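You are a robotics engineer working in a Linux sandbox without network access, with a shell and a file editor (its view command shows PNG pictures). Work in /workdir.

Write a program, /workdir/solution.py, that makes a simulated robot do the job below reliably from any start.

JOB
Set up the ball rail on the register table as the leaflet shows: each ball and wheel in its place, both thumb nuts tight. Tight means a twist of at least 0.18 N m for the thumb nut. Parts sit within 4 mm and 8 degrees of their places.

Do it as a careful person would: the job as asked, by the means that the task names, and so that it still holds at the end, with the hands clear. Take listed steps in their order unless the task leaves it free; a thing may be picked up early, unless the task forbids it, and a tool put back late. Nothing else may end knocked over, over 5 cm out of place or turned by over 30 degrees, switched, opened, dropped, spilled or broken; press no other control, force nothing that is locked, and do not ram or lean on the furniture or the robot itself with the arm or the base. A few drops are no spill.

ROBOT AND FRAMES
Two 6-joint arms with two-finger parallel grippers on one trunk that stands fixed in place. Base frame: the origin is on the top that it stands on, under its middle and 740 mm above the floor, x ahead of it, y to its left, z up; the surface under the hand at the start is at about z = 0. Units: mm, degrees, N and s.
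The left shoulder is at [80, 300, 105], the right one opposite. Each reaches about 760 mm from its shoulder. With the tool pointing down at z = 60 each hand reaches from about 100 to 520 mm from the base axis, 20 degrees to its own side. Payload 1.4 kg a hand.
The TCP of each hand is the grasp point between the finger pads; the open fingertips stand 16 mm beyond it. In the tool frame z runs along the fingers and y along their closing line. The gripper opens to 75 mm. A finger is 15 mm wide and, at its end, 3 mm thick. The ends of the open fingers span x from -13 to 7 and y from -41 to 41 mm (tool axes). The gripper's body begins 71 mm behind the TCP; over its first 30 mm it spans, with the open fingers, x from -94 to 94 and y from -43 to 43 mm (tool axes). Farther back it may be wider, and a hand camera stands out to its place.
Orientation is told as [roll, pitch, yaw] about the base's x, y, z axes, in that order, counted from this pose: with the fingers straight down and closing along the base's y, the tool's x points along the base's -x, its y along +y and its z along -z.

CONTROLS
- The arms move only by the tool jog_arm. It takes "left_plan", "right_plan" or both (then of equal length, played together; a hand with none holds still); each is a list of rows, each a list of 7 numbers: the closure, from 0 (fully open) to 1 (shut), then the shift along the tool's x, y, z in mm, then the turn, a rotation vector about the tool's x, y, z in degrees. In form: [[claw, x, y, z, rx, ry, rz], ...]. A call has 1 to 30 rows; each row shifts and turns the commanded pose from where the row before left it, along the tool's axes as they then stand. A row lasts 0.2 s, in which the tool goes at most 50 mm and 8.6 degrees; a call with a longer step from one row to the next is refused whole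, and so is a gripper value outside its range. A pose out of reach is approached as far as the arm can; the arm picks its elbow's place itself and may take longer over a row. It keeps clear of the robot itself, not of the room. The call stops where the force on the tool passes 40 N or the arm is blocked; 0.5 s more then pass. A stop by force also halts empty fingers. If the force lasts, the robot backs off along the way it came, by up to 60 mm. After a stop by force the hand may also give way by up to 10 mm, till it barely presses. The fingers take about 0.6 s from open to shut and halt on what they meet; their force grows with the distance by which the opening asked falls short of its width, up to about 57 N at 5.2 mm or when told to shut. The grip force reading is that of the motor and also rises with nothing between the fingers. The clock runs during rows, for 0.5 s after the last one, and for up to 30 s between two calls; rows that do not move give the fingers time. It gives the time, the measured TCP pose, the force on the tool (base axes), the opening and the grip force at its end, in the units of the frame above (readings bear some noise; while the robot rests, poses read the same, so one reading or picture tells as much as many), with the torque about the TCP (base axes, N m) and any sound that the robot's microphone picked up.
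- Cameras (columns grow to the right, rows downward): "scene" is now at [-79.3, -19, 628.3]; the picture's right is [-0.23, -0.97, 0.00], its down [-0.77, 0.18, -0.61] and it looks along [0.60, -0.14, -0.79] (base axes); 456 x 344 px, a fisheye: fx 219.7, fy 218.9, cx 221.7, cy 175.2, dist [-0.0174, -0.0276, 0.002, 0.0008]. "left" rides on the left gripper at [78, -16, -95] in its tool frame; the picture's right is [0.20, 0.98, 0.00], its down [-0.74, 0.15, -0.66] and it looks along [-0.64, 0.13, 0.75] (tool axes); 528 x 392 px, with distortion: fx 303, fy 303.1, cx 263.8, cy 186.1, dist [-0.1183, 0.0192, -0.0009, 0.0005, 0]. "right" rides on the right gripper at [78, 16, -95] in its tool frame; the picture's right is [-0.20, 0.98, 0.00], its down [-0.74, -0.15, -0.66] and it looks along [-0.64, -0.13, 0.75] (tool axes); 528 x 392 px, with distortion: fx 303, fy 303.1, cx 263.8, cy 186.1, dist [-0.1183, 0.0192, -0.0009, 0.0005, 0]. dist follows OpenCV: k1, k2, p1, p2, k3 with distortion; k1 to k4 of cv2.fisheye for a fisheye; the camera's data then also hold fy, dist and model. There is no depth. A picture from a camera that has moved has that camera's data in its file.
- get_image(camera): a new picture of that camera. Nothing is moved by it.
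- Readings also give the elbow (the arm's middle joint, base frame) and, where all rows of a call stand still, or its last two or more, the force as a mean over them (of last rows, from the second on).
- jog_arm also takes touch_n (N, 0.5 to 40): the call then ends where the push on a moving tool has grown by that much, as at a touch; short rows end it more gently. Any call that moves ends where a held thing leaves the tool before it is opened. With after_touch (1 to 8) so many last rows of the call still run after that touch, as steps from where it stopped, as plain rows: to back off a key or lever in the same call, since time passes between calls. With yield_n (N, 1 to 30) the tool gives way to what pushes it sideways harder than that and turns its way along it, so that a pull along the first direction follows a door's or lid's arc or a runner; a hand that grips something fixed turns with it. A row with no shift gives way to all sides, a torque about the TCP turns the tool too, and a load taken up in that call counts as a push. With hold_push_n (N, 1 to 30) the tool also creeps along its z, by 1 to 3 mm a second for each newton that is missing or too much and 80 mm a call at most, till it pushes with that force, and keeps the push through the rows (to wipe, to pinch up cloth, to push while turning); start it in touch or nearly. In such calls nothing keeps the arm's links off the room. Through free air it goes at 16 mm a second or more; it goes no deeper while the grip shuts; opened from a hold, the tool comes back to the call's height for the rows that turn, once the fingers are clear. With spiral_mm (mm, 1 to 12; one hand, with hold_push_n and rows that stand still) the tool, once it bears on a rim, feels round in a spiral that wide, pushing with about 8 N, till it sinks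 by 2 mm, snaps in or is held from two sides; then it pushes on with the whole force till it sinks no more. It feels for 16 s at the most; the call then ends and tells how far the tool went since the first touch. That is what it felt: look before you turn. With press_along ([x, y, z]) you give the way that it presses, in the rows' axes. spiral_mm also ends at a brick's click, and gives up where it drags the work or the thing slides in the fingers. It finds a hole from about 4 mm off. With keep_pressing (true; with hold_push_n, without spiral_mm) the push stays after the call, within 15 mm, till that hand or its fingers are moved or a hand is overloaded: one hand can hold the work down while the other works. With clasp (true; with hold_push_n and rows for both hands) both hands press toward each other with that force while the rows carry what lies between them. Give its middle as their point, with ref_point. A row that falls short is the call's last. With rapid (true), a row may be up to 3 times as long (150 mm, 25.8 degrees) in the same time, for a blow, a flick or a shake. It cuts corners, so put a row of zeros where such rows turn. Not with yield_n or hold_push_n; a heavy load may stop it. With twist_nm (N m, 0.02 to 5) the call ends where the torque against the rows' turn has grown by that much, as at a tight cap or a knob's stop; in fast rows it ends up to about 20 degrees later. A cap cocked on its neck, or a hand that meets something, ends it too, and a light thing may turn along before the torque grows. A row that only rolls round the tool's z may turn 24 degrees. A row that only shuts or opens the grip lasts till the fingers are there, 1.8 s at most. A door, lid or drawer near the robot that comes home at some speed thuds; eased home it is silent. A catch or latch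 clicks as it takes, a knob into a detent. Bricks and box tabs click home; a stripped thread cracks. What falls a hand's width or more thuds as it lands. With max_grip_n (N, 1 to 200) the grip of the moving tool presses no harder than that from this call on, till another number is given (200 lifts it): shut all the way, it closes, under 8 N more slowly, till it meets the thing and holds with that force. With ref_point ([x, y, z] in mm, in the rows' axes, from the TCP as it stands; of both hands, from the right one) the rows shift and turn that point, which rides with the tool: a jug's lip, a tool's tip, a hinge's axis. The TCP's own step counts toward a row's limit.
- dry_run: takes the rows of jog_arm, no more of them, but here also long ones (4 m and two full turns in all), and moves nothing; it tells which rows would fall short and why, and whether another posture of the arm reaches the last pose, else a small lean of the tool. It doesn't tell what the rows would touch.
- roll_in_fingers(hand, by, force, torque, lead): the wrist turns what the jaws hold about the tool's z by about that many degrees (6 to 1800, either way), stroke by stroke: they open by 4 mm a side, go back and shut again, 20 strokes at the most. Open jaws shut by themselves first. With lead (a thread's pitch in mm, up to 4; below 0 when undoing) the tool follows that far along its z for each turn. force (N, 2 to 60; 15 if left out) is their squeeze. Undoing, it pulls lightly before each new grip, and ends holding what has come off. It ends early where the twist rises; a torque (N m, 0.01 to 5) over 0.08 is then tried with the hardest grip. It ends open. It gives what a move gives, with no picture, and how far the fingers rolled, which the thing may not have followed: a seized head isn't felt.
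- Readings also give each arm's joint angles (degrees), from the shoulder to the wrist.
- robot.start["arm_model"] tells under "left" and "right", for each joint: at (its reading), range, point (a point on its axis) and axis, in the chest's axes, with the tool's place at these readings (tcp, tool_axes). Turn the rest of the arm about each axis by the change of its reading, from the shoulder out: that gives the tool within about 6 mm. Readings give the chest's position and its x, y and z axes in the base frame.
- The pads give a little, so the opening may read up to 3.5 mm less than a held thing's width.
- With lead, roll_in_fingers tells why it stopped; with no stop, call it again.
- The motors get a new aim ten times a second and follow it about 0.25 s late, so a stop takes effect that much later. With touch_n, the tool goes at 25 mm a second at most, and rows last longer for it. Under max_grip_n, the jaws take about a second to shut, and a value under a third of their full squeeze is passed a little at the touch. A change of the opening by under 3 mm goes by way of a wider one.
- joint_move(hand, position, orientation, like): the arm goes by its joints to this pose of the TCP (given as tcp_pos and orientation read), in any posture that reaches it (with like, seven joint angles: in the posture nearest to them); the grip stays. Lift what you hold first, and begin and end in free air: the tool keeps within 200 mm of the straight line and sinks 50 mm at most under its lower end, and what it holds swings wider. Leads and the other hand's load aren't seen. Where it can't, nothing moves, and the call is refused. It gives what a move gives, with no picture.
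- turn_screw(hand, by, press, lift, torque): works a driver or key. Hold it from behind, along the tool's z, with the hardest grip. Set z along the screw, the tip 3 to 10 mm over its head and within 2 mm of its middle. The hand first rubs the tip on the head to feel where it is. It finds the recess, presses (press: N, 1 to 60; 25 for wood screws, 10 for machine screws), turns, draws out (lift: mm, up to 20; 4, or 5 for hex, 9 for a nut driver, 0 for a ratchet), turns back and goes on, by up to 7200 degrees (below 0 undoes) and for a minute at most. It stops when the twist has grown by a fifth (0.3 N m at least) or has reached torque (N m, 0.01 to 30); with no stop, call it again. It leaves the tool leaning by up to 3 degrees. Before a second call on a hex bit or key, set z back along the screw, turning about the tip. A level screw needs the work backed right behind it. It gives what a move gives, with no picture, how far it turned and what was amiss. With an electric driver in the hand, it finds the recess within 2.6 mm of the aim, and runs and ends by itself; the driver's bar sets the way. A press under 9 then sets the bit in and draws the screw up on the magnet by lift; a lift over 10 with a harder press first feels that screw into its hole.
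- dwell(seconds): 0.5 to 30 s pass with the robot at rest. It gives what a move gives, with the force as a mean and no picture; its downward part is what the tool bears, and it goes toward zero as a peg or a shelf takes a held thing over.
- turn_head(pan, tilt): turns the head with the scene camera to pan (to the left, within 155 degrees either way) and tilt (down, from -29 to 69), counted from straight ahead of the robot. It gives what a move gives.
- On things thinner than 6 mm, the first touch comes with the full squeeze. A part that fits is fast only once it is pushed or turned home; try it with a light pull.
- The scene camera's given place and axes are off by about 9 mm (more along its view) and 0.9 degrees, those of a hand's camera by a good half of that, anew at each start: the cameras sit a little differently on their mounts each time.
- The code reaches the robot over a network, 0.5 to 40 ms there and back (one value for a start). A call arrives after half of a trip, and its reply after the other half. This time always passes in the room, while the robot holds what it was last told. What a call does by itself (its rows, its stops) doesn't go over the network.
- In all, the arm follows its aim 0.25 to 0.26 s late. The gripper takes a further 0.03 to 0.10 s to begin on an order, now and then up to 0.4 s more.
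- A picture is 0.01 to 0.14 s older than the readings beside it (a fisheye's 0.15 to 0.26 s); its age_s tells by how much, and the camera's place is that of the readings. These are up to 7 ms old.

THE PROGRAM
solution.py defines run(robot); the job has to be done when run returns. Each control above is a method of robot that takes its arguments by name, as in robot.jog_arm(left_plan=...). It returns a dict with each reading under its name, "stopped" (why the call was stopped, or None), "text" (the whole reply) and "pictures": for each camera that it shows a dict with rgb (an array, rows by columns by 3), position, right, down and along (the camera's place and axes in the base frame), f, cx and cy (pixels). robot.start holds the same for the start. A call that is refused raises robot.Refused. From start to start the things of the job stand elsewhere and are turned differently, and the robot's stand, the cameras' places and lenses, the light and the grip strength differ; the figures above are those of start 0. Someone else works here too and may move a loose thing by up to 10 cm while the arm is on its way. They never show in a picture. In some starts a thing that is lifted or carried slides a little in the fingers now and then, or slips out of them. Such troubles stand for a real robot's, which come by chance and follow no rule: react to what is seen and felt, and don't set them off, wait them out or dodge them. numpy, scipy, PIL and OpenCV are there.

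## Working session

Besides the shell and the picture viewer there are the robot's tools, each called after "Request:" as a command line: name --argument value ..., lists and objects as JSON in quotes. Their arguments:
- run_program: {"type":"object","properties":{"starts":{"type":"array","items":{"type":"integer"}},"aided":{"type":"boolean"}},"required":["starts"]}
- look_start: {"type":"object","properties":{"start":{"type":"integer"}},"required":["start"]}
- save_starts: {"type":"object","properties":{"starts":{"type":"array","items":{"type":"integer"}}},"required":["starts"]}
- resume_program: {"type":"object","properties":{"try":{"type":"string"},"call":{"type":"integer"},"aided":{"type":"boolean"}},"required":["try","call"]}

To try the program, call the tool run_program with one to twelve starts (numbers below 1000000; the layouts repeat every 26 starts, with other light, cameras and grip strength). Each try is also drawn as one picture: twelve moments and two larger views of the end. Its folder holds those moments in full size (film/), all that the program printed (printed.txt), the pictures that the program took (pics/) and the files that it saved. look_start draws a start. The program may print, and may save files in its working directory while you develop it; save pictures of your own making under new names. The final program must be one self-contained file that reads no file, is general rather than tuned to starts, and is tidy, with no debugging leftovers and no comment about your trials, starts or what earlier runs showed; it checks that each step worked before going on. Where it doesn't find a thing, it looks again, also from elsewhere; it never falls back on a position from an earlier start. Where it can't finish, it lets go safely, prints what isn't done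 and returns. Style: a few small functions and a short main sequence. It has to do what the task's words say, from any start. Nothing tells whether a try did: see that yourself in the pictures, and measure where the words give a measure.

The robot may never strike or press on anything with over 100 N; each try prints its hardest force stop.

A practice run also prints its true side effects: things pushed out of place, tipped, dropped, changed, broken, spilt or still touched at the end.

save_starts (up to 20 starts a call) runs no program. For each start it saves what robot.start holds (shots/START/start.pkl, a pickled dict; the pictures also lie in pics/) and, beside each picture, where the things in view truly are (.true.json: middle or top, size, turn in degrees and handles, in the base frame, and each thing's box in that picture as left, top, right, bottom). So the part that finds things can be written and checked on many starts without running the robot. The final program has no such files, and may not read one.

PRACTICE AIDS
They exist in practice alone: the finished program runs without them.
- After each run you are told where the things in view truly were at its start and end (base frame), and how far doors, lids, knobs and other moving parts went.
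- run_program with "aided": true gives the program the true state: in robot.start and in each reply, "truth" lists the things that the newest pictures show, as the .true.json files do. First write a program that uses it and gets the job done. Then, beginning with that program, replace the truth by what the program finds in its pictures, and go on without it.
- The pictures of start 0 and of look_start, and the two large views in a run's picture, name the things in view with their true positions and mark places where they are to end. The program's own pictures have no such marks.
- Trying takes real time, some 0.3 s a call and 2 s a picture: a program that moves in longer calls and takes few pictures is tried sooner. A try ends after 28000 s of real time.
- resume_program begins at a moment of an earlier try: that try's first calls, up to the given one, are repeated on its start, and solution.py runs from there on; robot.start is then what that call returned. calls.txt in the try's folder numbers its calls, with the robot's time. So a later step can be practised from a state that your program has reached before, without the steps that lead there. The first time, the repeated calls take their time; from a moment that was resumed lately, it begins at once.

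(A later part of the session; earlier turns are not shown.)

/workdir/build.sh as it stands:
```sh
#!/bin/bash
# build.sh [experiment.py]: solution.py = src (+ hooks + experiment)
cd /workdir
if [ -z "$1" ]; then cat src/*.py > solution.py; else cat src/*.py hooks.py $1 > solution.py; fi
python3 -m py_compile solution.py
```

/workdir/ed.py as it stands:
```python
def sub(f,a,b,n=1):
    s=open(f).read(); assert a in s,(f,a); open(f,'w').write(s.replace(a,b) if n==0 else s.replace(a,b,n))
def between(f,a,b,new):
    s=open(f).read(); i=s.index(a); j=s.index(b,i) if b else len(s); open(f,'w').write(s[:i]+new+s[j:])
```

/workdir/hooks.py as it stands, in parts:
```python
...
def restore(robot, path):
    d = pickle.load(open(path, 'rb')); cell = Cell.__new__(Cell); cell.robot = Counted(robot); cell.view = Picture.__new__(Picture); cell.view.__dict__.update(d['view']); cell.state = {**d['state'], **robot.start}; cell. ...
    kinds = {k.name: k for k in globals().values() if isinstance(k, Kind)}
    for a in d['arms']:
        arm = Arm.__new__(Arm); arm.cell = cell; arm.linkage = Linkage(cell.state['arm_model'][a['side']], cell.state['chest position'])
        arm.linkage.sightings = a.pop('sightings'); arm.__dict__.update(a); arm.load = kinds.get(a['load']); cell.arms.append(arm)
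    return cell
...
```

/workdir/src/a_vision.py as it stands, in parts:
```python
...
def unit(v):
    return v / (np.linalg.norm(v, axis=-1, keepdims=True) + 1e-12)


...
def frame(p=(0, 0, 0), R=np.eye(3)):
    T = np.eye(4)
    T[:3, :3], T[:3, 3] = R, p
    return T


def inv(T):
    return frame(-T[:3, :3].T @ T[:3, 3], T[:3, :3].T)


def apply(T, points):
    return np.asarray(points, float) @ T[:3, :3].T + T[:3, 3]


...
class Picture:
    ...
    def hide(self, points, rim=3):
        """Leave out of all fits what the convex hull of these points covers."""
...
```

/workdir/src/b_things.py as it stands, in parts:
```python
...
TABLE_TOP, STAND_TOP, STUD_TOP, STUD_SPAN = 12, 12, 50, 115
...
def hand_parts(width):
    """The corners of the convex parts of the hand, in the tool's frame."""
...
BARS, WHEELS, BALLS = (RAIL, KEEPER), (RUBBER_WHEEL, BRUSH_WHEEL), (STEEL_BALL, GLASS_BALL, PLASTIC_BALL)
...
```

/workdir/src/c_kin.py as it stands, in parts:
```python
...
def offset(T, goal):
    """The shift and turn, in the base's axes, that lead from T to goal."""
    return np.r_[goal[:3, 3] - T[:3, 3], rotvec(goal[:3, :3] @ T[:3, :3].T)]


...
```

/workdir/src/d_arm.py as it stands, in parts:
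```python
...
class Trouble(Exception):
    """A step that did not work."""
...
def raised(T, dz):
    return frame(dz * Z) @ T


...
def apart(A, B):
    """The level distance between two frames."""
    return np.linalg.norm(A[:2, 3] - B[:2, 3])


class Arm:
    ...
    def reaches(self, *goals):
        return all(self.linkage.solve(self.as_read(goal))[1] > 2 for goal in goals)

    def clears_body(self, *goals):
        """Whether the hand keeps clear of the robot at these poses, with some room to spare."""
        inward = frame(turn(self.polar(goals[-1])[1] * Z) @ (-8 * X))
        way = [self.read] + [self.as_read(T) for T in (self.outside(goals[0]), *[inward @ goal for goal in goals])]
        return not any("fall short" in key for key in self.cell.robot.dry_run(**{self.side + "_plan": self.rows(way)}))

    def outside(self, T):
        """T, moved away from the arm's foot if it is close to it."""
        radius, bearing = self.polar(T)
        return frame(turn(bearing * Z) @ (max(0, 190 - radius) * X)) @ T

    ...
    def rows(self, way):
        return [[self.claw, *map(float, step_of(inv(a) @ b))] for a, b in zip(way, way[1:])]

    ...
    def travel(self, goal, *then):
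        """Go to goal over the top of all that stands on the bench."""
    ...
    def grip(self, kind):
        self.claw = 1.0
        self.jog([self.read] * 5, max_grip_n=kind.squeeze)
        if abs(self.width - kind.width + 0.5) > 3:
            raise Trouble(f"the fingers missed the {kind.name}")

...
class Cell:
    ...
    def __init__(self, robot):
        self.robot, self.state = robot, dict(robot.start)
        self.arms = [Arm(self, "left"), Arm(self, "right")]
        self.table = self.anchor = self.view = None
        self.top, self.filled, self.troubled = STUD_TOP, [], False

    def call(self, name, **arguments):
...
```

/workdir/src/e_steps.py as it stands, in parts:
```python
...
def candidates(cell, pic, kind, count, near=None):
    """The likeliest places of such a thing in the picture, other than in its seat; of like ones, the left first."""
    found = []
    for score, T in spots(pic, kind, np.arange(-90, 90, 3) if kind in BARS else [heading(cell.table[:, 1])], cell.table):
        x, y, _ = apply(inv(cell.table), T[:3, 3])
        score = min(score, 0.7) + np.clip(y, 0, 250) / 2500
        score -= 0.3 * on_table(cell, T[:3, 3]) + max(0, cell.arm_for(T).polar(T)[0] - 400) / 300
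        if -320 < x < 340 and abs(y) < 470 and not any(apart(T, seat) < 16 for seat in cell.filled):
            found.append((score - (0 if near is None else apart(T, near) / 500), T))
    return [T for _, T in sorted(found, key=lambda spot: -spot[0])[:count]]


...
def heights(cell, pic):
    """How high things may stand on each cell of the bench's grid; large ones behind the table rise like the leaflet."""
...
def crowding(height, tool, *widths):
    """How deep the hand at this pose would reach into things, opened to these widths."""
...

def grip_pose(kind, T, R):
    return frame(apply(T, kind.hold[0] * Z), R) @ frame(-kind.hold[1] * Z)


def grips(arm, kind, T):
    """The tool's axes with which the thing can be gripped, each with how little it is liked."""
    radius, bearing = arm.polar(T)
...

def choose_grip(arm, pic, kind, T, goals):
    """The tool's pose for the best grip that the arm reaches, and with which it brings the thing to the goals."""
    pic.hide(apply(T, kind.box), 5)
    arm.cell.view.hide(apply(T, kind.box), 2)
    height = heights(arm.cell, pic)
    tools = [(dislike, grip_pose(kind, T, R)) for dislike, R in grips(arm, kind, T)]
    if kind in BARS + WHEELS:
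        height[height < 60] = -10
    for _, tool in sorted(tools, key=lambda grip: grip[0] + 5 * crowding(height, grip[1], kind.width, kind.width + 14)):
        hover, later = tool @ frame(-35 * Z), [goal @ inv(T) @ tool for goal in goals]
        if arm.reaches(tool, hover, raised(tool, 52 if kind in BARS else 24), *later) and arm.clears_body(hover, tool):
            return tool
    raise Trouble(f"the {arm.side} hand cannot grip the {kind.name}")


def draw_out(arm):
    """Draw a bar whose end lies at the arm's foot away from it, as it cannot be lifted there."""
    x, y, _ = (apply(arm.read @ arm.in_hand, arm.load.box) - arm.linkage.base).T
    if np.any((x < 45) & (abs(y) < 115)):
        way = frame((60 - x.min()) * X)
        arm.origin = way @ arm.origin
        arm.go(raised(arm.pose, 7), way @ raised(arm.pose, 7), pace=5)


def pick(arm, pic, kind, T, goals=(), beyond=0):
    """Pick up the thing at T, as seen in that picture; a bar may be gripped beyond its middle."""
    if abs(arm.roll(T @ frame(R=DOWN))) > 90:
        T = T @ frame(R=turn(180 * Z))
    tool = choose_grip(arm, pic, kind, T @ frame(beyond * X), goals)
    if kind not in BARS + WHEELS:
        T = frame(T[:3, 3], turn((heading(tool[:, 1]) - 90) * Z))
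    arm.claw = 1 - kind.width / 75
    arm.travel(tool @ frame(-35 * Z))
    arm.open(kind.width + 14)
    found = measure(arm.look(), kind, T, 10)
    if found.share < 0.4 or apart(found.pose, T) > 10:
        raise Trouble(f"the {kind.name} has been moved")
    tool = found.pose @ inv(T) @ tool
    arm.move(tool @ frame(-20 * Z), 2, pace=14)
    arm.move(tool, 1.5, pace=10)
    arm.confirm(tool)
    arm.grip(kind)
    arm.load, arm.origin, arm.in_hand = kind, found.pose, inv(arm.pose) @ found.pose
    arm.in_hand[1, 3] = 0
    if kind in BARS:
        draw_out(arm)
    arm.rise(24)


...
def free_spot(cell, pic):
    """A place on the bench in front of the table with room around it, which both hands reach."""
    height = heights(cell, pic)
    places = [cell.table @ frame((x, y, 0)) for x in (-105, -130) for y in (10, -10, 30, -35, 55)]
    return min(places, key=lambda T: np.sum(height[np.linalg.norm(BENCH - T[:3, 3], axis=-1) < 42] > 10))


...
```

```bash
cd /workdir && cat src/a_vision.py
```

```text
"""Sets up the ball rail on the register table. Lengths are in mm, angles in degrees, forces in N."""
from collections import namedtuple
from dataclasses import dataclass

import cv2
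import numpy as np
from scipy.linalg import block_diag
from scipy.spatial.transform import Rotation

X, Y, Z = np.eye(3)


# ---------------------------------------------------------------- frames

def unit(v):
    return v / (np.linalg.norm(v, axis=-1, keepdims=True) + 1e-12)


def turn(rotvec):
    return Rotation.from_rotvec(rotvec, degrees=True).as_matrix()


def rotvec(R):
    return Rotation.from_matrix(R).as_rotvec(degrees=True)


def frame(p=(0, 0, 0), R=np.eye(3)):
    T = np.eye(4)
    T[:3, :3], T[:3, 3] = R, p
    return T


def inv(T):
    return frame(-T[:3, :3].T @ T[:3, 3], T[:3, :3].T)


def apply(T, points):
    return np.asarray(points, float) @ T[:3, :3].T + T[:3, 3]


def nudge(d):
    """The frame of a small step: a shift in mm, then a rotation vector in degrees."""
    return frame(d[:3], turn(d[3:]))


def step_of(T):
    return np.r_[T[:3, 3], rotvec(T[:3, :3])]


# ---------------------------------------------------------------- pictures

# Colours as log(red / green), log(blue / green) and log(green) less those of the bench, with their spreads.
TONES = {"bench": ((0, 0, -0.1), (0.06, 0.07, 0.5)), "cream": ((0.16, 0.1, 0.45), (0.07, 0.08, 0.25)),
         "olive": ((0.18, -0.09, -0.1), (0.06, 0.07, 0.3)), "wood": ((0.39, -0.18, -0.3), (0.1, 0.12, 0.4)),
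         "blue": ((-0.11, 0.46, -0.6), (0.13, 0.15, 0.5)), "yellow": ((0.24, -1.2, 0.4), (0.13, 0.45, 0.5)),
         "orange": ((0.62, -0.6, -0.15), (0.14, 0.22, 0.4)), "red": ((1.1, 0.07, -0.9), (0.35, 0.15, 0.5)),
         "green": ((-0.55, -0.27, 0), (0.22, 0.13, 0.5)), "steel": ((0.12, 0.17, 0.05), (0.08, 0.07, 0.35)),
         "black": ((0.13, 0.21, -0.9), (0.09, 0.1, 0.35))}


class Picture:
    """A camera picture with its lens and the camera's pose."""

    def __init__(self, data):
        self.rgb = cv2.GaussianBlur(data["rgb"].astype(np.float32), (0, 0), 0.6)
        self.f = np.array([data["f"], data["fy"]])
        self.c = np.array([data["cx"], data["cy"]])
        self.dist, self.fisheye = np.array(data["dist"], float), data["model"] == "fisheye"
        axes = np.array([data["right"], data["down"], data["along"]]).T
        self.pose = frame(data["position"], Rotation.from_matrix(axes).as_matrix())
        self.hidden = np.zeros(self.rgb.shape[:2], np.uint8)
        self.shades = None

    def pixels(self, q):
        """Pixels of points given in the camera's frame."""
        d = self.dist
        if self.fisheye:
            r = np.hypot(q[..., 0], q[..., 1]) + 1e-9
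            t = np.arctan2(r, q[..., 2])
            xy = q[..., :2] * (t * np.polyval([*d[::-1], 1], t * t) / r)[..., None]
        else:
            a, b = np.moveaxis(q[..., :2] / np.maximum(q[..., 2:], 1e-3), -1, 0)
            r2 = np.minimum(a * a + b * b, 2.5)
            k = 1 + d[0] * r2 + d[1] * r2 ** 2 + d[4] * r2 ** 3
            xy = np.stack([a * k + 2 * d[2] * a * b + d[3] * (r2 + 2 * a * a),
                           b * k + d[2] * (r2 + 2 * b * b) + 2 * d[3] * a * b], -1)
        return np.clip(xy * self.f + self.c, -9999, 9999)

    def project(self, points):
        return self.pixels(apply(inv(self.pose), points))

    def sample(self, uv):
        uv = uv.astype(np.float32)
        return cv2.remap(self.rgb, uv[..., 0], uv[..., 1], cv2.INTER_LINEAR, borderMode=cv2.BORDER_REPLICATE)

    def shows(self, uv, rim=4):
        h, w = self.hidden.shape
        u, v = np.moveaxis(np.round(uv).astype(int), -1, 0)
        inside = (u >= rim) & (u < w - rim) & (v >= rim) & (v < h - rim)
        return inside & (self.hidden[np.clip(v, 0, h - 1), np.clip(u, 0, w - 1)] == 0)

    def shade(self, names):
        """How surely each pixel has one of these colours (0 to 1); colours are told relative to the bench's."""
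        if self.shades is None:
            tone = np.log(self.rgb + 6) @ np.array([[1, 0, 0], [-1, -1, 1], [0, 1, 0]], np.float32)
            red, blue, light = np.moveaxis(tone, -1, 0)
            bench = (red < -0.02) & (blue < -0.04) & (light > 3.6) & (red + blue < -0.25) & (abs(red - blue) < 0.33)
            tone -= np.median(tone[bench], 0) if bench.sum() > 500 else np.float32([-0.12, -0.22, 4.7])
            odds = {key: 1 / (1 + np.sum(((tone - np.float32(mean)) / np.float32(spread)) ** 2, -1)) ** 3
                    for key, (mean, spread) in TONES.items()}
            total = sum(odds.values()) + 1e-4
            self.shades = {key: value / total for key, value in odds.items()}
        return sum(self.shades[name] for name in names.split())

    def hide(self, points, rim=3):
        """Leave out of all fits what the convex hull of these points covers."""
        points = np.asarray(points, float)
        q = apply(inv(self.pose), points[:, None, None] + np.linspace(0, 1, 9)[:, None] * (points - points[:, None])[:, :, None])
        q = q.reshape(-1, 3)
        q = q[q[:, 2] > 10]
        if len(q) > 2:
            hull = cv2.convexHull(np.round(self.pixels(q)).astype(np.int32))
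            cv2.fillConvexPoly(self.hidden, hull, 1)
            cv2.polylines(self.hidden, [hull], True, 1, 2 * rim)


# ---------------------------------------------------------------- outlines
# An outline is an array with one row for each sample of an edge: its point, its direction, the way
# to its inner side, the normals of the two faces that meet in it, the colour that grows toward the
# inner side, and (radius of its rounding, length it stands for, weight).

def edge(points, tangent, inward, colour, faces=None, radius=0.0, weight=1.0):
    points = np.asarray(points, float)
    spacing = np.linalg.norm(points[1] - points[0])
    one, two = faces if faces is not None else (0 * Z, 0 * Z)
    parts = points, tangent, inward, one, two, colour, (radius, spacing, weight)
    return np.stack([np.broadcast_to(np.asarray(a, float), points.shape) for a in parts], 1)


def line(a, b, inward, colour, spacing=2.5, **kw):
    a, b = np.array(a, float), np.array(b, float)
    n = max(2, int(np.linalg.norm(b - a) / spacing))
    return edge(a + (b - a) * ((np.arange(n) + 0.5) / n)[:, None], unit(b - a), inward, colour, **kw)


def circle(centre, r, axis=Z, n=24):
    """Points of a circle, its directions there and the ways out from its centre."""
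    u = unit(np.cross(axis, X if abs(axis[0]) < 0.7 else Y))
    angle = np.arange(n)[:, None] * 2 * np.pi / n
    out = np.cos(angle) * u + np.sin(angle) * np.cross(axis, u)
    return np.asarray(centre, float) + r * out, np.cross(axis, out), out


def disc(centre, r, colour, axis=Z, n=24, **kw):
    points, tangent, out = circle(centre, r, axis, n)
    return edge(points, tangent, -out, colour, **kw)


def polygon(corners, colour, **kw):
    """A flat patch; its corners run anticlockwise as seen from above."""
    corners = np.array(corners, float)
    return np.concatenate([line(a, b, np.cross(Z, unit(b - a)), colour, **kw)
                           for a, b in zip(corners, np.roll(corners, -1, 0))])


def block(low, high, colour, **kw):
    """The contour of a box: those of its edges show that part a seen face from an unseen one."""
    box, parts = np.array([low, high], float), []
    for k in range(3):
        i, j = (k + 1) % 3, (k + 2) % 3
        for a, b in ((0, 0), (0, 1), (1, 0), (1, 1)):
            ends = box.copy()
            ends[:, i], ends[:, j] = box[a, i], box[b, j]
            one, two = np.eye(3)[i] * (2 * a - 1), np.eye(3)[j] * (2 * b - 1)
            parts.append(line(*ends, -one - two, colour, faces=(one, two), **kw))
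    return np.concatenate(parts)


def drum(a, b, r, colour, n=32, **kw):
    """The contour of a cylinder from a to b."""
    a, b = np.array(a, float), np.array(b, float)
    axis, parts = unit(b - a), []
    for centre, cap in ((a, -axis), (b, axis)):
        points, tangent, out = circle(centre, r, axis, n)
        parts.append(edge(points, tangent, -out - cap, colour, faces=(out, cap), **kw))
    return np.concatenate(parts + [rod(a, b, r, colour, **kw)])


def rod(a, b, r, colour, **kw):
    """The two straight sides of a cylinder; an edge with no inner side has it on its left."""
    return np.concatenate([line(p, q, 0 * Z, colour, 2.0, radius=r, **kw) for p, q in ((a, b), (b, a))])


def placed(T, outline):
    out = outline.copy()
    out[:, :5] = outline[:, :5] @ T[:3, :3].T
    out[:, 0] += T[:3, 3]
    return out


EDGE_NOISE = 0.7
Fit = namedtuple("Fit", "pose share information")


def seen_edges(pic, outline, T):
    """The samples that show with the thing at T: points, pixels, inward normals, colours, weights."""
    to_cam = inv(pic.pose) @ T
    p, tangent, inward, one, two, colour, extra = np.moveaxis(outline, 1, 0)
    sight = unit(inv(to_cam)[:3, 3] - p)
    side = unit(np.cross(tangent, sight))
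    side *= np.where(np.sum(side * inward, 1) < 0, -1, 1)[:, None]
    p = p - extra[:, :1] * side
    q = apply(to_cam, p)
    uv = pic.pixels(q)
    along = pic.pixels(apply(to_cam, p + 0.1 * tangent)) - uv
    normal = unit(along[:, ::-1] * [1, -1])
    normal *= np.sign(np.sum(normal * (pic.pixels(apply(to_cam, p + 0.1 * side)) - uv), 1))[:, None]
    weight = extra[:, 2] * np.minimum(1, np.linalg.norm(along, axis=1) * extra[:, 1] * 10 / 2.5)
    keep = (np.sum(one * sight, 1) * np.sum(two * sight, 1) <= 0) & (q[:, 2] > 30) & pic.shows(uv)
    return p[keep], uv[keep], normal[keep], colour[keep], weight[keep]


def find_edges(pic, uv, normal, colour, reach):
    """How far along each normal the picture's edge lies (pixels), and how clear it is (0 to 1)."""
    s = np.arange(-reach - 1.0, reach + 1.1, 0.5)
    spots = uv[:, None] + s[:, None] * normal[:, None]
    aside = (normal[:, ::-1] * [1, -1])[:, None]
    profile = np.einsum("nsc,nc->ns", sum(pic.sample(spots + k * aside) for k in (-1, 0, 1)) / 3, colour)
    slope = profile[:, 2:] - profile[:, :-2]
    s, mid = s[2:-2], slope[:, 1:-1]
    peak = (mid >= slope[:, :-2]) & (mid > slope[:, 2:]) & (mid > 0) & pic.shows(spots[:, 2:-2], 1)
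    k = np.argmax(peak * np.sqrt(np.abs(mid)) * np.exp(-0.5 * (s / reach) ** 2), 1)
    rows = np.arange(len(uv))
    before, top, after = (slope[rows, k + i] for i in range(3))
    offset = s[k] + 0.25 * np.clip((after - before) / (2 * top - before - after + 1e-6), -1, 1)
    return offset, peak[rows, k] * top ** 2 / (top ** 2 + 3.0 ** 2)


def refine(pic, outline, T, expected, hold):
    """Fit the outline's pose to the picture's edges, starting at T; hold ties it to the expected pose."""
    for reach in (7, 4, 2.5, 2):
        p, uv, normal, colour, weight = seen_edges(pic, outline, T)
        if len(p) < 8:
            return Fit(expected, 0.0, 0 * hold)
        offset, clear = find_edges(pic, uv, normal, colour, reach)
        goal = np.sum(uv * normal, 1) + offset

        def misfit(pose):
            return np.sum(pic.project(apply(pose, p)) * normal, 1) - goal

        miss = -offset
        J = np.stack([(misfit(T @ nudge(d)) - miss) / 0.01 for d in 0.01 * np.eye(6)], 1)
        for scale in (reach / 2, reach / 3, reach / 4, reach / 5):
            w = weight * clear / (1 + (miss / scale) ** 2) ** 2 / EDGE_NOISE ** 2
            T = T @ nudge(-np.linalg.solve(J.T * w @ J + hold, J.T @ (w * miss) + hold @ step_of(inv(expected) @ T)))
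            miss = misfit(T)
    return Fit(T, np.sum(weight * clear / (1 + (miss / 0.8) ** 4)) / np.sum(weight), J.T * w @ J)


def search(pic, outline, T, pixels, degrees):
    """Poses near T, as from a turned camera, at which the outline best lies on the picture's edges."""
    p, uv, normal, colour, weight = seen_edges(pic, outline, T)
    if len(p) < 8:
        return []
    pick = np.linspace(0, len(p) - 1, min(len(p), 250)).astype(int)
    uv, normal, colour, weight = uv[pick], normal[pick], colour[pick], weight[pick]
    soft = cv2.GaussianBlur(pic.rgb, (0, 0), 1.3)
    slopes = np.concatenate([cv2.Sobel(soft, -1, 1, 0), cv2.Sobel(soft, -1, 0, 1)], 2) / 8 * (pic.hidden == 0)[..., None]
    pad = int(pixels) + 60
    slopes = np.pad(slopes, ((pad, pad), (pad, pad), (0, 0)))
    n, found = int(pixels) // 2 * 2, []
    for roll in np.arange(-degrees, degrees + 0.1, 1.5):
        spin = turn([0, 0, roll])[:2, :2]
        score = 0
        for (u, v), (a, b), c, w in zip(np.round((uv - pic.c) @ spin.T + pic.c + pad).astype(int), normal @ spin.T, colour, weight):
            patch = slopes[v - n:v + n + 1:2, u - n:u + n + 1:2] @ np.array([[*(a * c), *(b * c)], [*(b * c), *(-a * c)]], np.float32).T
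            score = score + w * np.clip((patch[..., 0] - np.abs(patch[..., 1])) / 3, 0, 1)
        score = score.astype(np.float32)
        for v, u in np.argwhere(score == cv2.dilate(score, np.ones((7, 7)))):
            found.append((score[v, u], np.degrees((n - 2 * v) / pic.f[1]), np.degrees((2 * u - n) / pic.f[0]), roll))
    return [pic.pose @ frame(R=turn(angles)) @ inv(pic.pose) @ T for _, *angles in sorted(found, reverse=True)[:5]]


def fit(pic, outline, T, spread, pixels=0, degrees=0):
    """The best pose of an outline expected at T, sought that many pixels and degrees around it.

    spread: how far the pose may differ from T in its own axes (mm, degrees), or its covariance.
    """
    hold = np.linalg.inv(spread if np.ndim(spread) == 2 else np.diag(np.square(spread)))
    starts = [T] + (search(pic, outline, T, pixels, degrees) if pixels else [])
    return max((refine(pic, outline, start, T, hold) for start in starts), key=lambda found: found.share)
```

```bash
cd /workdir && cat src/b_things.py src/c_kin.py
```

```text
# ---------------------------------------------------------------- the things
# The table's frame lies on the bench midway between the studs, with y against the red arrow. The
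# rail and the keeper have their length along x and their underside at z = 0; a nut stands on z = 0.
# A ball and a wheel have their frame in their middle, the wheel its axle along y.

DARK, PALE = np.array([-1, -1, -1]) / 3, np.array([1.5, -1.2, 0])
RED, BLUE, YELLOW = np.array([1, -0.7, -0.3]), np.array([0, -1, 1]), np.array([0.5, 0.5, -1])
ORANGE, STEEL = np.array([1, -0.5, -0.5]), np.array([-1, -1, 2])

TABLE_TOP, STAND_TOP, STUD_TOP, STUD_SPAN = 12, 12, 50, 115
POCKET_PITCH, FORK_SPAN, BAR_PASS = 28, 165, 80
RAIL_SEAT, KEEPER_SEAT, NUT_SEAT, THREAD_TOP = 15, 32, 38, 44


def corners(low, high):
    return np.array([(x, y, z) for x in (low[0], high[0]) for y in (low[1], high[1]) for z in (low[2], high[2])], float)


def table_outline(bare):
    z = TABLE_TOP
    arrow = [(0, 100.2), (11.9, 131.5), (4.1, 131.5), (4.1, 169.9), (-4.1, 169.9), (-4.1, 131.5), (-11.9, 131.5)]
    parts = [polygon([(x - 40.95, y, z) for x, y in arrow], RED, spacing=1.5)]
    for s in (1, -1):
        parts += [disc((x, s * 198, z + 0.6), 3.9, DARK, n=14) for x in (-47.9, 27.8)]
        parts += [line((x, s * (0 if bare else 182), z), (x, s * 200, z), -np.sign(x) * X, DARK) for x in (-13.93, 13.93)]
        if bare:
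            parts.append(rod((0, s * STUD_SPAN, z + 8), (0, s * STUD_SPAN, STUD_TOP - 4), 3, STEEL, weight=0.2))
    rim, guide = np.array([(-57.1, -207.3, 0), (47, -207.3, 0), (47, 207.3, 0), (-57.1, 207.3, 0)]), unit(X + Z / 2)
    for a, b in zip(rim, np.roll(rim, -1, 0)):
        inward = np.cross(Z, unit(b - a))
        top = guide if inward[0] < -0.5 else Z
        parts.append(line(a + 9.3 * Z, b + 9.3 * Z, inward - Z, PALE, 4, radius=2.7, faces=(top, -inward), weight=0.5))
    parts.append(line((45.8, -195, 17.3), (45.8, 195, 17.3), -X - Z, PALE, 4, faces=(Z, guide), weight=0.3))
    return np.concatenate(parts)


def rail_outline(covered=False):
    body = block((-135, -16.9, 0), (135, 16.9, 11.8), BLUE)
    parts = [body[np.abs(body[:, 1, 0]) > 0.5]]
    for s in (1, -1):
        for t in (1, -1):
            for a, b in ((135.3, 160.2), (169.7, 178.4)):
                prong = block(*np.sort([(s * a, t * 8.6, 12), (s * b, t * 14.7, 26)], 0), BLUE, spacing=1.5, weight=0.7)
                parts.append(prong[prong[:, 0, 2] > 12])
        if not covered:
            parts += [disc((s * STUD_SPAN, 0, 17), 3.5, DARK, n=14), disc((s * STUD_SPAN, 0, 17), 10, -DARK, weight=0.3)]
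    if not covered:
        parts += [disc((k * POCKET_PITCH, 0, 11.8), 11.9, 0.2 * DARK - BLUE, n=28) for k in range(-3, 4)]
    return np.concatenate(parts)


def keeper_outline():
    return np.concatenate([block((-128, -15, 0), (128, 15, 6), YELLOW)]
                          + [disc((k * POCKET_PITCH, 0, 6), 7.85, -YELLOW) for k in range(-3, 4)]
                          + [disc((s * STUD_SPAN, 0, 6), 3.5, -YELLOW, n=14) for s in (1, -1)])


def nut_outline():
    knob = drum((0, 0, 13.4), (0, 0, 24.2), 13.6, DARK + np.array([0.5, -1, 0.5]))
    foot = drum((0, 0, 0), (0, 0, 3), 9.6, DARK)
    ring = [disc((0, 0, 26), 9.4, DARK, weight=0.5), disc((0, 0, 26), 8.2, -DARK, weight=0.5)]
    return np.concatenate([knob, foot[foot[:, 0, 2] < 0.1], *ring])


def wheel_outline(colour):
    wheel = drum((0, -6, 0), (0, 6, 0), 21.8, colour, n=48)
    return wheel[wheel[:, 0, 2] > -9]


def finger_outline(width):
    parts = []
    for s in (1, -1):
        tip, back, heel, knee, root, wing = (np.array([(5.3, 0, 16), (5.3, 2.8, 16), (-7.5, 0, 16), (5.3, 7.55, -11.05),
                                                       (5.3, 21.6, -45), (-38.7, 1.3, -20)]) + Y * width / 2) * [1, s, 1]
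        parts += [line(back, knee, -s * Y, DARK, 1.5), line(knee, root, -s * Y, DARK, 1.5), line(tip, back, -Z, DARK, 0.6),
                  line(heel, wing, s * Y, DARK, 1.5), line(tip, heel, s * Y, DARK, 1.5)]
    return np.concatenate(parts)


CAMERA = corners((70, -25, -110), (98, 25, -80))


def hand_parts(width):
    """The corners of the convex parts of the hand, in the tool's frame."""
    end = [(5.3, 0, 16), (5.3, 2.8, 16), (-7.5, 0, 16), (5.3, 7.6, -11), (-39, 1.3, -20), (5.3, 0, -11)]
    root = [(5.3, 7.6, -11), (5.3, 0, -11), (-39, 1.3, -20), (-60, 1.5, -45), (-60, 2, -70), (6, 29, -58), (6, 29, -75), (6, 3, -75)]
    base = corners((-90, 0, -71), (6, 6, -62))
    fingers = [(np.array(part) + Y * width / 2) * [1, s, 1] for part in (end, root, base) for s in (1, -1)]
    return fingers + [corners((-94, -43, -101), (8, 43, -66))]


@dataclass(eq=False)
class Kind:
    name: str
    tone: str
    outline: np.ndarray
    patch: tuple  # half the length and width that it covers as seen from above,
    level: float  # at this height
    rest: float = 0  # the height of its frame where it lies in wait
    box: np.ndarray = None
    spread: tuple = ()  # how far its pose may differ from the expected one where it lies,
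    play: tuple = ()  # and in the fingers
    hold: tuple = ()  # the height of the point by which it is held, and how far beyond the TCP that is held
    width: float = 0
    squeeze: float = 200
    sure: float = 0.5  # the share of a fit above which nothing else is taken for it


def ball(name, tone, sure):
    return Kind(name, tone, None, (11, 11), 16, 16, corners((-9, -9, -9), (9, 9, 9)), (8, 8, 0.5), (3, 0.5, 2), (0, 11), 22, 25, sure)


def wheel(name, tone, edge, sure):
    return Kind(name, tone, wheel_outline(edge), (20, 11), 31, 22, corners((-21, -10, -22), (21, 10, 22)),
                (8, 8, 1, 2, 0.1, 3), (0.5, 0.5, 0.5, 0.5, 0.1, 0.5), (0, 24), 12, 30, sure)


TABLE = Kind("register table", "cream olive steel", table_outline(True), (210, 55), 12)
RAIL = Kind("ball rail", "blue", rail_outline(), (179, 17), 12, 0, corners((-179, -17, 0), (179, 17, 26)),
            (15, 10, 2, 1, 1, 3), (4, 1, 3, 0.7, 4, 0.7), (6, 12.5), 34)
KEEPER = Kind("keeper bar", "yellow", keeper_outline(), (128, 15), 12, 6, corners((-128, -15, 0), (128, 15, 6)),
              (10, 10, 6, 1, 1, 3), (4, 1, 3, 0.7, 4, 0.7), (3, 13.5), 30)
NUT = Kind("thumb nut", "black steel", nut_outline(), (14, 14), 18, 0, corners((-13, -13, 0), (13, 13, 26)),
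           (8, 8, 0.5, 0.5, 0.5, 0.1), (2, 0.5, 1.5, 0.5, 1.5, 0.1), (19, 8), 27.5)
RUBBER_WHEEL, BRUSH_WHEEL = wheel("rubber wheel", "black", DARK, 0.6), wheel("brush wheel", "orange", ORANGE, 0.45)
STEEL_BALL, GLASS_BALL = ball("steel ball", "steel", 0.52), ball("glass ball", "green", 0.7)
PLASTIC_BALL = ball("plastic ball", "red", 0.69)
BARS, WHEELS, BALLS = (RAIL, KEEPER), (RUBBER_WHEEL, BRUSH_WHEEL), (STEEL_BALL, GLASS_BALL, PLASTIC_BALL)


def fit_ball(pic, kind, T, spread):
    """Fit a ball to the round patch of its colour within 10 mm of T."""
    sight = unit(T[:3, 3] - pic.pose[:3, 3])
    across = unit(np.cross(sight, pic.pose[:3, 1]))
    a, b = np.meshgrid(*[np.arange(-28, 28.1, 0.5)] * 2)
    grid, r = a[..., None] * across + b[..., None] * np.cross(sight, across), np.hypot(a, b)
    uv = pic.project(T[:3, 3] + grid).astype(np.float32)
    shown = np.float32(pic.shows(uv, 1))
    colour = shown * cv2.remap(pic.shade(kind.tone), uv[..., 0], uv[..., 1], cv2.INTER_LINEAR)
    disc, ring = np.float32(np.clip((11 - r) / 3, 0, 1)), np.float32((r > 11) & (r < 15))
    inside = cv2.filter2D(colour, -1, disc) / disc.sum()
    around = cv2.filter2D(colour, -1, ring) / (cv2.filter2D(shown, -1, ring) + 50)
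    score = np.where(r < 10, inside - 1.3 * around, -1)
    best = np.argmax(score - 0.025 * (r / max(spread)) ** 2)
    shift, way = grid.reshape(-1, 3)[best] @ T[:3, :3], sight @ T[:3, :3]
    weighed = way / np.square(spread[:3])
    return Fit(T @ frame(shift - way * (shift @ weighed) / (way @ weighed)), score.flat[best], None)


def measure(pic, kind, T, pixels=0, spread=None):
    """Fit a thing expected at T to the picture; a bar is also tried one pocket to either side."""
    spread = spread or kind.spread
    if kind in BALLS:
        return fit_ball(pic, kind, T, spread)
    found = fit(pic, kind.outline, T, spread, pixels, 3 if kind in BARS else 0)
    others = [fit(pic, kind.outline, found.pose @ frame(k * POCKET_PITCH * X), spread) for k in (1, -1) if kind in BARS]
    return max([found] + others, key=lambda one: one.share - (0 if one is found else 0.02))


def measure_held(pic, kind, T):
    """Fit a thing that was at T in the tool's frame; it may have slid down and turned between the pads."""
    if kind in BALLS:
        return fit_ball(pic, kind, T, kind.play)
    slides = [fit(pic, kind.outline, T @ frame(-slide * Z), (0.3, 0.5, 3, 0.1, 0.1, 0.1)) for slide in range(0, 13, 3)]
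    slid = max(slides, key=lambda found: found.share)
    if slid.share > 0.4 and (inv(T) @ slid.pose)[2, 3] < -2.5:
        T = slid.pose
    pads = frame(kind.hold[1] * Z)
    tilts = (0,) if kind in WHEELS else range(-18, 19, 6)
    fits = [fit(pic, kind.outline, pads @ frame(R=turn(tilt * Y)) @ inv(pads) @ T, kind.play, 24, 3 * (kind in BARS)) for tilt in tilts]
    return fits[np.argmax([found.share - abs(tilt) / 150 for found, tilt in zip(fits, tilts)])]


def coloured(pic, kind, T):
    """The share of the thing's middle that has its colour in the picture."""
    spots = apply(T, np.mean(kind.box, 0) + np.stack(np.meshgrid(*[np.linspace(-4, 4, 5)] * 3), -1).reshape(-1, 3))
    uv = pic.project(spots + (14 * Z if kind in WHEELS else 6 * Z if kind is NUT else 0))
    u, v = np.round(uv[pic.shows(uv)]).astype(int).T
    return pic.shade(kind.tone)[v, u].sum() / len(uv)


# ---------------------------------------------------------------- finding things by their colour

CELL = 2.0
BENCH = np.stack(np.meshgrid(np.arange(-60, 760, CELL), np.arange(-640, 640, CELL), [0.0], indexing="ij"), -1)[:, :, 0]


def from_above(pic, image, level):
    """An image laid out on the bench's grid at that height, and where the picture shows the grid."""
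    q = apply(inv(pic.pose), BENCH + level * Z)
    uv = pic.pixels(q).astype(np.float32)
    shown = pic.shows(uv, 1) & (q[..., 2] > 30)
    return cv2.remap(image, uv[..., 0], uv[..., 1], cv2.INTER_LINEAR), shown


def stencils(kind, yaw):
    """Weights that add up to 1: those of the thing's patch, and those of a rim around it."""
    long, wide = kind.patch
    n = int((long + 16) / CELL)
    grid = np.stack(np.meshgrid(*[np.arange(-n, n + 1) * CELL] * 2, [0], indexing="ij"), -1)[:, :, 0]
    along, across, _ = np.moveaxis(grid @ turn(yaw * Z), -1, 0)
    outside = np.maximum(abs(along) - long, abs(across) - wide)
    if long < 50:
        outside = np.hypot(np.maximum(abs(along) - long + wide, 0), across) - wide
    patch, rim = np.clip(-outside / 4, 0, 1), np.clip(np.minimum(outside / 6, (16 - outside) / 3), 0, 1)
    return np.float32(patch / patch.sum()), np.float32(rim / rim.sum())


def spots(pic, kind, yaws, table=None):
    """Where the picture shows a patch like the thing's on the bench or the table: (score, pose), the best first."""
    layers, shown = from_above(pic, np.dstack([pic.shade(kind.tone), pic.shade("bench wood")]), kind.level)
    colour, ground = np.moveaxis(layers, -1, 0)
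    if kind in BARS:
        ground = 1 - colour
    elif table is not None:
        on_table = np.all(np.abs(apply(inv(table), BENCH)[..., :2] + [5, 0]) < TABLE.patch[::-1], -1)
        ground = np.where(on_table, 1 - colour, ground)
    colour, ground = np.float32(np.where(shown, colour, 0.35)), np.float32(np.where(shown, ground, 0.75))
    scores = np.array([cv2.filter2D(colour, -1, patch) + cv2.filter2D(ground, -1, rim) - 1
                       for patch, rim in (stencils(kind, yaw) for yaw in yaws)])
    best = scores.max(0)
    peaks = np.argwhere((best == cv2.dilate(best, np.ones((13, 13)))) & (best > 0.26))
    found = [(best[i, j], frame(BENCH[i, j] + kind.rest * Z, turn(yaws[scores[:, i, j].argmax()] * Z))) for i, j in peaks]
    return sorted(found, key=lambda spot: -spot[0])


# ---------------------------------------------------------------- where the hands truly are

DOWN = np.diag([-1.0, 1.0, -1.0])
JOINTS = [0, 1, 3, 4, 5, 6]


def shifted(T, d):
    """T shifted by d[:3] and turned by d[3:] about its own origin, in the base's axes."""
    return frame(T[:3, 3] + d[:3], turn(d[3:]) @ T[:3, :3])


def offset(T, goal):
    """The shift and turn, in the base's axes, that lead from T to goal."""
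    return np.r_[goal[:3, 3] - T[:3, 3], rotvec(goal[:3, :3] @ T[:3, :3].T)]


class Linkage:
    """An arm's joints, and what sightings of the table have taught about the errors of their readings.

    The error of the tool's pose is a Gaussian process: offsets and sag of the joints and misplaced
    mounts hold everywhere, and a small rest holds only near the posture in which it was seen.
    """
    LOCAL = np.diag(np.square([0.7, 0.7, 0.7, 0.15, 0.15, 0.2]))
    PLAY = np.diag(np.square([0.3, 0.3, 0.3, 0.1, 0.1, 0.2]))

    def __init__(self, model, chest):
        self.at, self.range = np.array(model["at"])[JOINTS], np.array(model["range"])[JOINTS]
        self.range[2, 0] = 44  # with a straighter elbow the arm cannot be steered finely
        self.points, self.axes = np.array(model["point"])[JOINTS] + chest, unit(np.array(model["axis"])[JOINTS])
        self.tool = frame(np.add(model["tcp"], chest), Rotation.from_matrix(np.transpose(model["tool_axes"])).as_matrix())
        self.base = self.points[0] * [1, 1, 0]
        self.sightings = []

    def chain(self, q):
        """The tool's pose, and a point and the axis of each joint."""
        T, points, axes = np.eye(4), [], []
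        for p, a, R in zip(self.points, self.axes, turn(self.axes * (q - self.at)[:, None])):
            points.append(apply(T, p))
            axes.append(T[:3, :3] @ a)
            T = T @ frame(p - R @ p, R)
        return T @ self.tool, np.array(points), np.array(axes)

    @staticmethod
    def swing(T, points, axes):
        """How the tool at T moves for one degree about each of these axes."""
        return np.hstack([np.radians(np.cross(axes, T[:3, 3] - points)), axes]).T

    def solve(self, goal):
        """The joint angles that read as this pose, and the room that they leave to their limits."""
        x, y, _ = goal[:3, 3] - self.base
        q = np.r_[np.degrees(np.arctan2(y, x)) * self.axes[0, 2], self.at[1:]]
        for _ in range(30):
            T, points, axes = self.chain(q)
            d = np.linalg.lstsq(self.swing(T, points, axes), offset(T, goal), rcond=1e-3)[0]
            q = q + d * min(1, 25 / np.abs(d).max(initial=1))
            if np.abs(d).max() < 0.1:
                return q, min(np.min(q - self.range[:, 0]), np.min(self.range[:, 1] - q))
        return q, -90

    def causes(self, q):
        """The tool's error for each of its lasting causes, at their usual sizes."""
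        T, points, axes = self.chain(q)
        joints = self.swing(T, points, axes)
        lever = np.sum(np.cross(apply(T, -130 * Z) - points, -Z) * axes, 1) / 300
        return np.hstack([2.0 * joints, lever * joints, np.eye(6, 3) * [15, 15, 8], 0.7 * self.swing(T, self.base, np.eye(3)),
                          block_diag(0.7 * T[:3, :3], 0.3 * T[:3, :3])])

    def error(self, q):
        """The tool's true pose less the one that is read at these joint angles, and its covariance."""
        angles = np.array([q] + [sighting[0] for sighting in self.sightings])
        causes = np.vstack([self.causes(q)] + [sighting[1] for sighting in self.sightings])
        near = np.exp(-0.5 * np.sum(((angles[:, None] - angles) / [20, 20, 20, 20, 20, 60]) ** 2, -1))
        K = causes @ causes.T + np.kron(near, self.LOCAL) + np.kron(np.eye(len(angles)), self.PLAY)
        if not self.sightings:
            return np.zeros(6), K
        information = block_diag(*[sighting[2] for sighting in self.sightings])
        gain = np.linalg.solve(np.eye(len(information)) + K[6:, 6:] @ information, K[6:, :6]).T
        return gain @ np.concatenate([sighting[3] for sighting in self.sightings]), K[:6, :6] - gain @ information @ K[6:, :6]

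    def sight(self, pic, q, read, mount, anchor, pixels):
        """Fit the anchor, an outline in the base frame, to a hand's picture and learn from it; gives its share."""
        error, spread = self.error(q)
        tool = shifted(read, error)
        pivot, pic.pose = frame(tool[:3, 3]), tool @ mount
        found = fit(pic, placed(inv(pivot), anchor), pivot, spread, pixels, pixels // 8)
        if found.share > (0.5 if pixels else 0.35):
            step = offset(tool, pivot @ inv(found.pose) @ tool)
            evidence = found.information @ (error + step) + np.linalg.solve(spread, step)
            self.sightings.append((q, self.causes(q), found.information, evidence))
            pic.pose = shifted(tool, step) @ mount
        return found.share
```

```bash
cd /workdir && cat > e1.py <<'EOF'
from ed import *
sub('src/b_things.py', '''a bar is also tried one pocket to either side."""''', '''a bar is also tried some pockets to either side."""''')
sub('src/b_things.py', '''for k in (1, -1) if kind in BARS]''', '''for k in (1, -1, 2, -2, 3, -3) if kind in BARS]''')
sub('src/b_things.py', '''(3, 0.5, 2), (0, 11), 22, 25, sure)''', '''(3, 0.5, 2), (0, 12), 22, 25, sure)''')
sub('src/e_steps.py', '''def grip_pose(kind, T, R):
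    return frame(apply(T, kind.hold[0] * Z), R) @ frame(-kind.hold[1] * Z)
''', '''def grip_pose(kind, T, R):
    """The tool's pose with the axes R around the thing at T; the fingertips keep off a ball's stand."""
    tool = frame(apply(T, kind.hold[0] * Z), R) @ frame(-kind.hold[1] * Z)
    dip = T[2, 3] - apply(tool, np.vstack(hand_parts(kind.width + 14)))[:, 2].min()
    return tool @ frame(-max(0, dip - 7.5) * Z) if kind in BALLS else tool
''')
between('src/d_arm.py', '''    def clears_body(self, *goals):''', '''    def outside(self, T):''', '''    def clears_body(self, *goals):
        """Whether the hand keeps clear of the robot at these poses, also a little nearer to its foot or its trunk."""
        nearer = [frame(8 * unit((centre - goals[-1][:3, 3]) * (X + Y))) for centre in (self.linkage.base, 0)]
        way = [self.read, *map(self.as_read, [self.outside(goals[0])] + [shift @ goal for shift in nearer for goal in goals])]
        return not any("fall short" in key for key in self.cell.robot.dry_run(**{self.side + "_plan": self.rows(way)}))

''')
EOF
cat ed.py; python3 e1.py; sed -n '/def clears_body/,/def outside/p' src/d_arm.py
```

```text
def sub(f,a,b,n=1):
    s=open(f).read(); assert a in s,(f,a); open(f,'w').write(s.replace(a,b) if n==0 else s.replace(a,b,n))
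def between(f,a,b,new):
    s=open(f).read(); i=s.index(a); j=s.index(b,i) if b else len(s); open(f,'w').write(s[:i]+new+s[j:])
    def clears_body(self, *goals):
        """Whether the hand keeps clear of the robot at these poses, also a little nearer to its foot or its trunk."""
        nearer = [frame(8 * unit((centre - goals[-1][:3, 3]) * (X + Y))) for centre in (self.linkage.base, 0)]
        way = [self.read, *map(self.as_read, [self.outside(goals[0])] + [shift @ goal for shift in nearer for goal in goals])]
        return not any("fall short" in key for key in self.cell.robot.dry_run(**{self.side + "_plan": self.rows(way)}))

    def outside(self, T):
```

```bash
cd /workdir && cat > e1.py <<'EOF'
from ed import *
sub('src/d_arm.py', '''        self.top, self.filled, self.troubled = STUD_TOP, [], False
''', '''        self.top, self.filled, self.failed_grips, self.troubled = STUD_TOP, [], [], False
''')
sub('src/e_steps.py', '''        score = min(score, 0.7) + np.clip(y, 0, 250) / 2500
''', '''        score = min(score, 0.7) + np.clip(y, 0, 250) / 2500 - 0.1 * any(apart(T, tool) < 30 for tool in cell.failed_grips)
''')
between('src/e_steps.py', '''def choose_grip(''', '''def draw_out(''', '''def choose_grip(arm, pic, kind, T, goals):
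    """The tool's pose for the best grip that the arm reaches, and with which it brings the thing to the goals."""
    def cost(dislike, tool):
        failures = sum(np.exp(-np.sum(offset(tool, other) ** 2) / 500) for other in arm.cell.failed_grips)
        return dislike + 5 * crowding(height, tool, kind.width, kind.width + 14) + 30 * failures

    pic.hide(apply(T, kind.box), 5)
    arm.cell.view.hide(apply(T, kind.box), 2)
    height = heights(arm.cell, pic)
    if kind in BARS + WHEELS:
        height[height < 60] = -10
    for _, tool in sorted([(dislike, grip_pose(kind, T, R)) for dislike, R in grips(arm, kind, T)], key=lambda grip: cost(*grip)):
        hover, later = tool @ frame(-35 * Z), [goal @ inv(T) @ tool for goal in goals]
        if arm.reaches(tool, hover, raised(tool, 52 if kind in BARS else 24), *later) and arm.clears_body(hover, tool):
            return tool
    raise Trouble(f"the {arm.side} hand cannot grip the {kind.name}")


''')
sub('src/e_steps.py', '''    arm.claw = 1 - kind.width / 75
    arm.travel(tool @ frame(-35 * Z))
''', '''    arm.cell.failed_grips.append(tool)
    arm.claw = 1 - kind.width / 75
    arm.travel(tool @ frame(-35 * Z))
''')
sub('src/e_steps.py', '''    arm.grip(kind)
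    arm.load, arm.origin''', '''    arm.grip(kind)
    arm.cell.failed_grips.pop()
    arm.load, arm.origin''')
sub('src/e_steps.py', '''for x in (-105, -130) for y''', '''for x in (-112, -135) for y''')
sub('hooks.py', '''cell.__dict__.update(d['cell']); cell.arms = []''', '''cell.failed_grips = []; cell.__dict__.update(d['cell']); cell.arms = []''')
EOF
python3 e1.py; ./build.sh x0.py; ls runs | tail -20; grep -n "lack\|wiggle" runs/041_start24/log.txt | awk -F'[][]' '$2>=235 && $2<=330' | cut -c1-150 | head -70
```

```text
038_start65
038_start66
038_start67
038_start68
038_start69
039_start61
040_start62
041_start20
041_start21
041_start22
041_start23
041_start24
041_start25
041_start70
041_start71
041_start78
041_start79
041_start80
041_start81
042_start81
176:   [235] fit pick_black n=154 share 0.63 step [-0.73  1.38  0.11 -0.09 -0.08 -0.  ]
177:   [244] fit held_black n=154 share 0.67 step [-1.33 -0.25  0.89  0.05 -1.72  0.  ]
179:   [247] lack (7.5, array([ 2.3, -2.7,  7.5, -0.8, -0.7,  0. ]))
180:   [248] wiggle ('thumb nut', array([316.48,  34.57,  51.54]))
181:   [249] fit held_black n=154 share 0.68 step [-0.06 -0.04  0.06  0.04 -0.21  0.  ]
183:   [249] lack (7.8, array([ 3.2, -4.8,  7.8, -1.8, -1.7,  0.3]))
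184:   [249] lack (7.8, array([ 3.2, -4.8,  7.8, -1.8, -1.7,  0.3]))
185:   [254] fit held_black n=154 share 0.64 step [ 0.14  0.03 -0.11  0.01  0.03 -0.  ]
187:   [257] lack (7.5, array([ 1.9, -2.1,  7.5, -1. , -0.8,  0.1]))
188:   [258] wiggle ('thumb nut', array([316.96,  34.76,  51.45]))
189:   [259] fit held_black n=154 share 0.68 step [-0.06 -0.03  0.07 -0.03 -0.04  0.  ]
191:   [259] lack (7.6, array([ 2.9, -3.6,  7.6, -1.7, -1.2,  0.4]))
192:   [259] lack (7.6, array([ 4. , -4.2,  7.6, -1.7, -1.2,  0.4]))
193:   [264] fit held_black n=154 share 0.64 step [-0.   -0.   -0.03 -0.01  0.1   0.  ]
195:   [267] lack (7.4, array([ 2.7, -3.4,  7.4, -0.9, -0.7, -0. ]))
196:   [268] wiggle ('thumb nut', array([315.97,  35.59,  51.58]))
197:   [269] fit held_black n=154 share 0.69 step [-0.09 -0.01  0.09 -0.01 -0.09  0.  ]
199:   [269] lack (7.7, array([ 3.4, -4.6,  7.7, -1.6, -1.3,  0.3]))
200:   [269] lack (7.7, array([ 3. , -3.3,  7.7, -1.6, -1.3,  0.3]))
201:   [274] fit held_black n=154 share 0.65 step [-0.03  0.01  0.01  0.01  0.01 -0.  ]
203:   [276] lack (7.6, array([ 2.3, -2.1,  7.6, -0.6, -0.6, -0. ]))
204:   [277] wiggle ('thumb nut', array([315.6 ,  34.22,  51.61]))
205:   [278] fit held_black n=154 share 0.69 step [-0.05 -0.01  0.01  0.02  0.09 -0.  ]
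207:   [278] lack (7.7, array([ 3.3, -3.5,  7.7, -0.9, -1.1,  0. ]))
208:   [278] lack (7.7, array([ 2.6, -4.7,  7.7, -0.9, -1.1,  0. ]))
209:   [284] fit held_black n=154 share 0.66 step [ 0.09  0.03 -0.04  0.02  0.01 -0.  ]
211:   [285] lack (7.5, array([ 2.6, -2.5,  7.5, -0.8, -0.6, -0. ]))
212:   [286] wiggle ('thumb nut', array([318.  ,  34.79,  51.41]))
213:   [287] fit held_black n=154 share 0.68 step [-0.21 -0.04  0.09 -0.03  0.09  0.  ]
215:   [287] lack (7.6, array([ 3.4, -4.6,  7.6, -1.3, -1. ,  0.3]))
216:   [287] lack (7.6, array([ 4.8, -4.1,  7.6, -1.3, -1. ,  0.3]))
217:   [291] fit held_black n=154 share 0.65 step [-0.02 -0.    0.01  0.01 -0.03  0.  ]
219:   [292] lack (7.9, array([ 3.3, -1.5,  7.9, -0.6, -1. ,  0.1]))
220:   [293] wiggle ('thumb nut', array([315.25,  36.34,  51.87]))
221:   [294] fit held_black n=154 share 0.71 step [ 0.09 -0.   -0.04 -0.01  0.02  0.  ]
223:   [294] lack (7.8, array([ 3.9, -3.3,  7.8, -1.5, -1.1,  0.4]))
224:   [294] lack (7.8, array([ 2.4, -2.7,  7.8, -1.5, -1.1,  0.4]))
225:   [299] fit held_black n=154 share 0.67 step [-0.02  0.01 -0.02 -0.01  0.06 -0.  ]
227:   [302] lack (7.7, array([ 1.8, -2.6,  7.7, -0.8, -1. , -0. ]))
228:   [303] wiggle ('thumb nut', array([316.48,  32.95,  51.86]))
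229:   [304] fit held_black n=154 share 0.67 step [ 0.01  0.    0.   -0.03 -0.02  0.  ]
231:   [304] lack (7.9, array([ 2.9, -3.5,  7.9, -1.3, -1.5,  0.2]))
232:   [304] lack (7.9, array([ 3.5, -6.1,  7.9, -1.3, -1.5,  0.2]))
233:   [308] fit held_black n=154 share 0.65 step [-0.    0.01  0.    0.04  0.07 -0.  ]
235:   [309] lack (7.8, array([ 3.2, -2.5,  7.8, -1.1, -0.9, -0.1]))
236:   [310] wiggle ('thumb nut', array([317.27,  36.85,  51.72]))
237:   [311] fit held_black n=154 share 0.71 step [ 0.04 -0.01 -0.01 -0.01  0.04 -0.  ]
239:   [311] lack (7.7, array([ 3. , -4.5,  7.7, -1.2, -1.1,  0.2]))
240:   [311] lack (7.7, array([ 4.3, -2.2,  7.7, -1.2, -1.1,  0.2]))
241:   [316] fit held_black n=154 share 0.66 step [-0.1   0.02  0.03  0.01 -0.04 -0.  ]
243:   [318] lack (7.4, array([ 2.6, -3. ,  7.4, -0.8, -0.9,  0.2]))
244:   [319] wiggle ('thumb nut', array([314.08,  34.42,  51.84]))
245:   [320] fit held_black n=154 share 0.71 step [-0.1  -0.05  0.06 -0.02  0.08 -0.  ]
247:   [320] lack (7.9, array([ 3.6, -3.7,  7.9, -1.2, -1.5,  0.4]))
248:   [320] lack (7.9, array([ 1. , -4.5,  7.9, -1.2, -1.5,  0.4]))
249:   [326] fit held_black n=154 share 0.67 step [ 0.05  0.03 -0.01  0.04 -0.01 -0.  ]
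251:   [327] lack (7.7, array([ 3.6, -2.3,  7.7, -0.8, -0.7,  0.2]))
252:   [328] wiggle ('thumb nut', array([315.8 ,  38.54,  51.76]))
253:   [329] fit held_black n=154 share 0.72 step [-0.1  -0.04  0.03 -0.01  0.07  0.  ]
255:   [329] lack (7.8, array([ 3.8, -3. ,  7.8, -1.4, -0.8, -0. ]))
256:   [329] lack (7.8, array([ 2.7, -0.4,  7.8, -1.4, -0.8, -0. ]))
```

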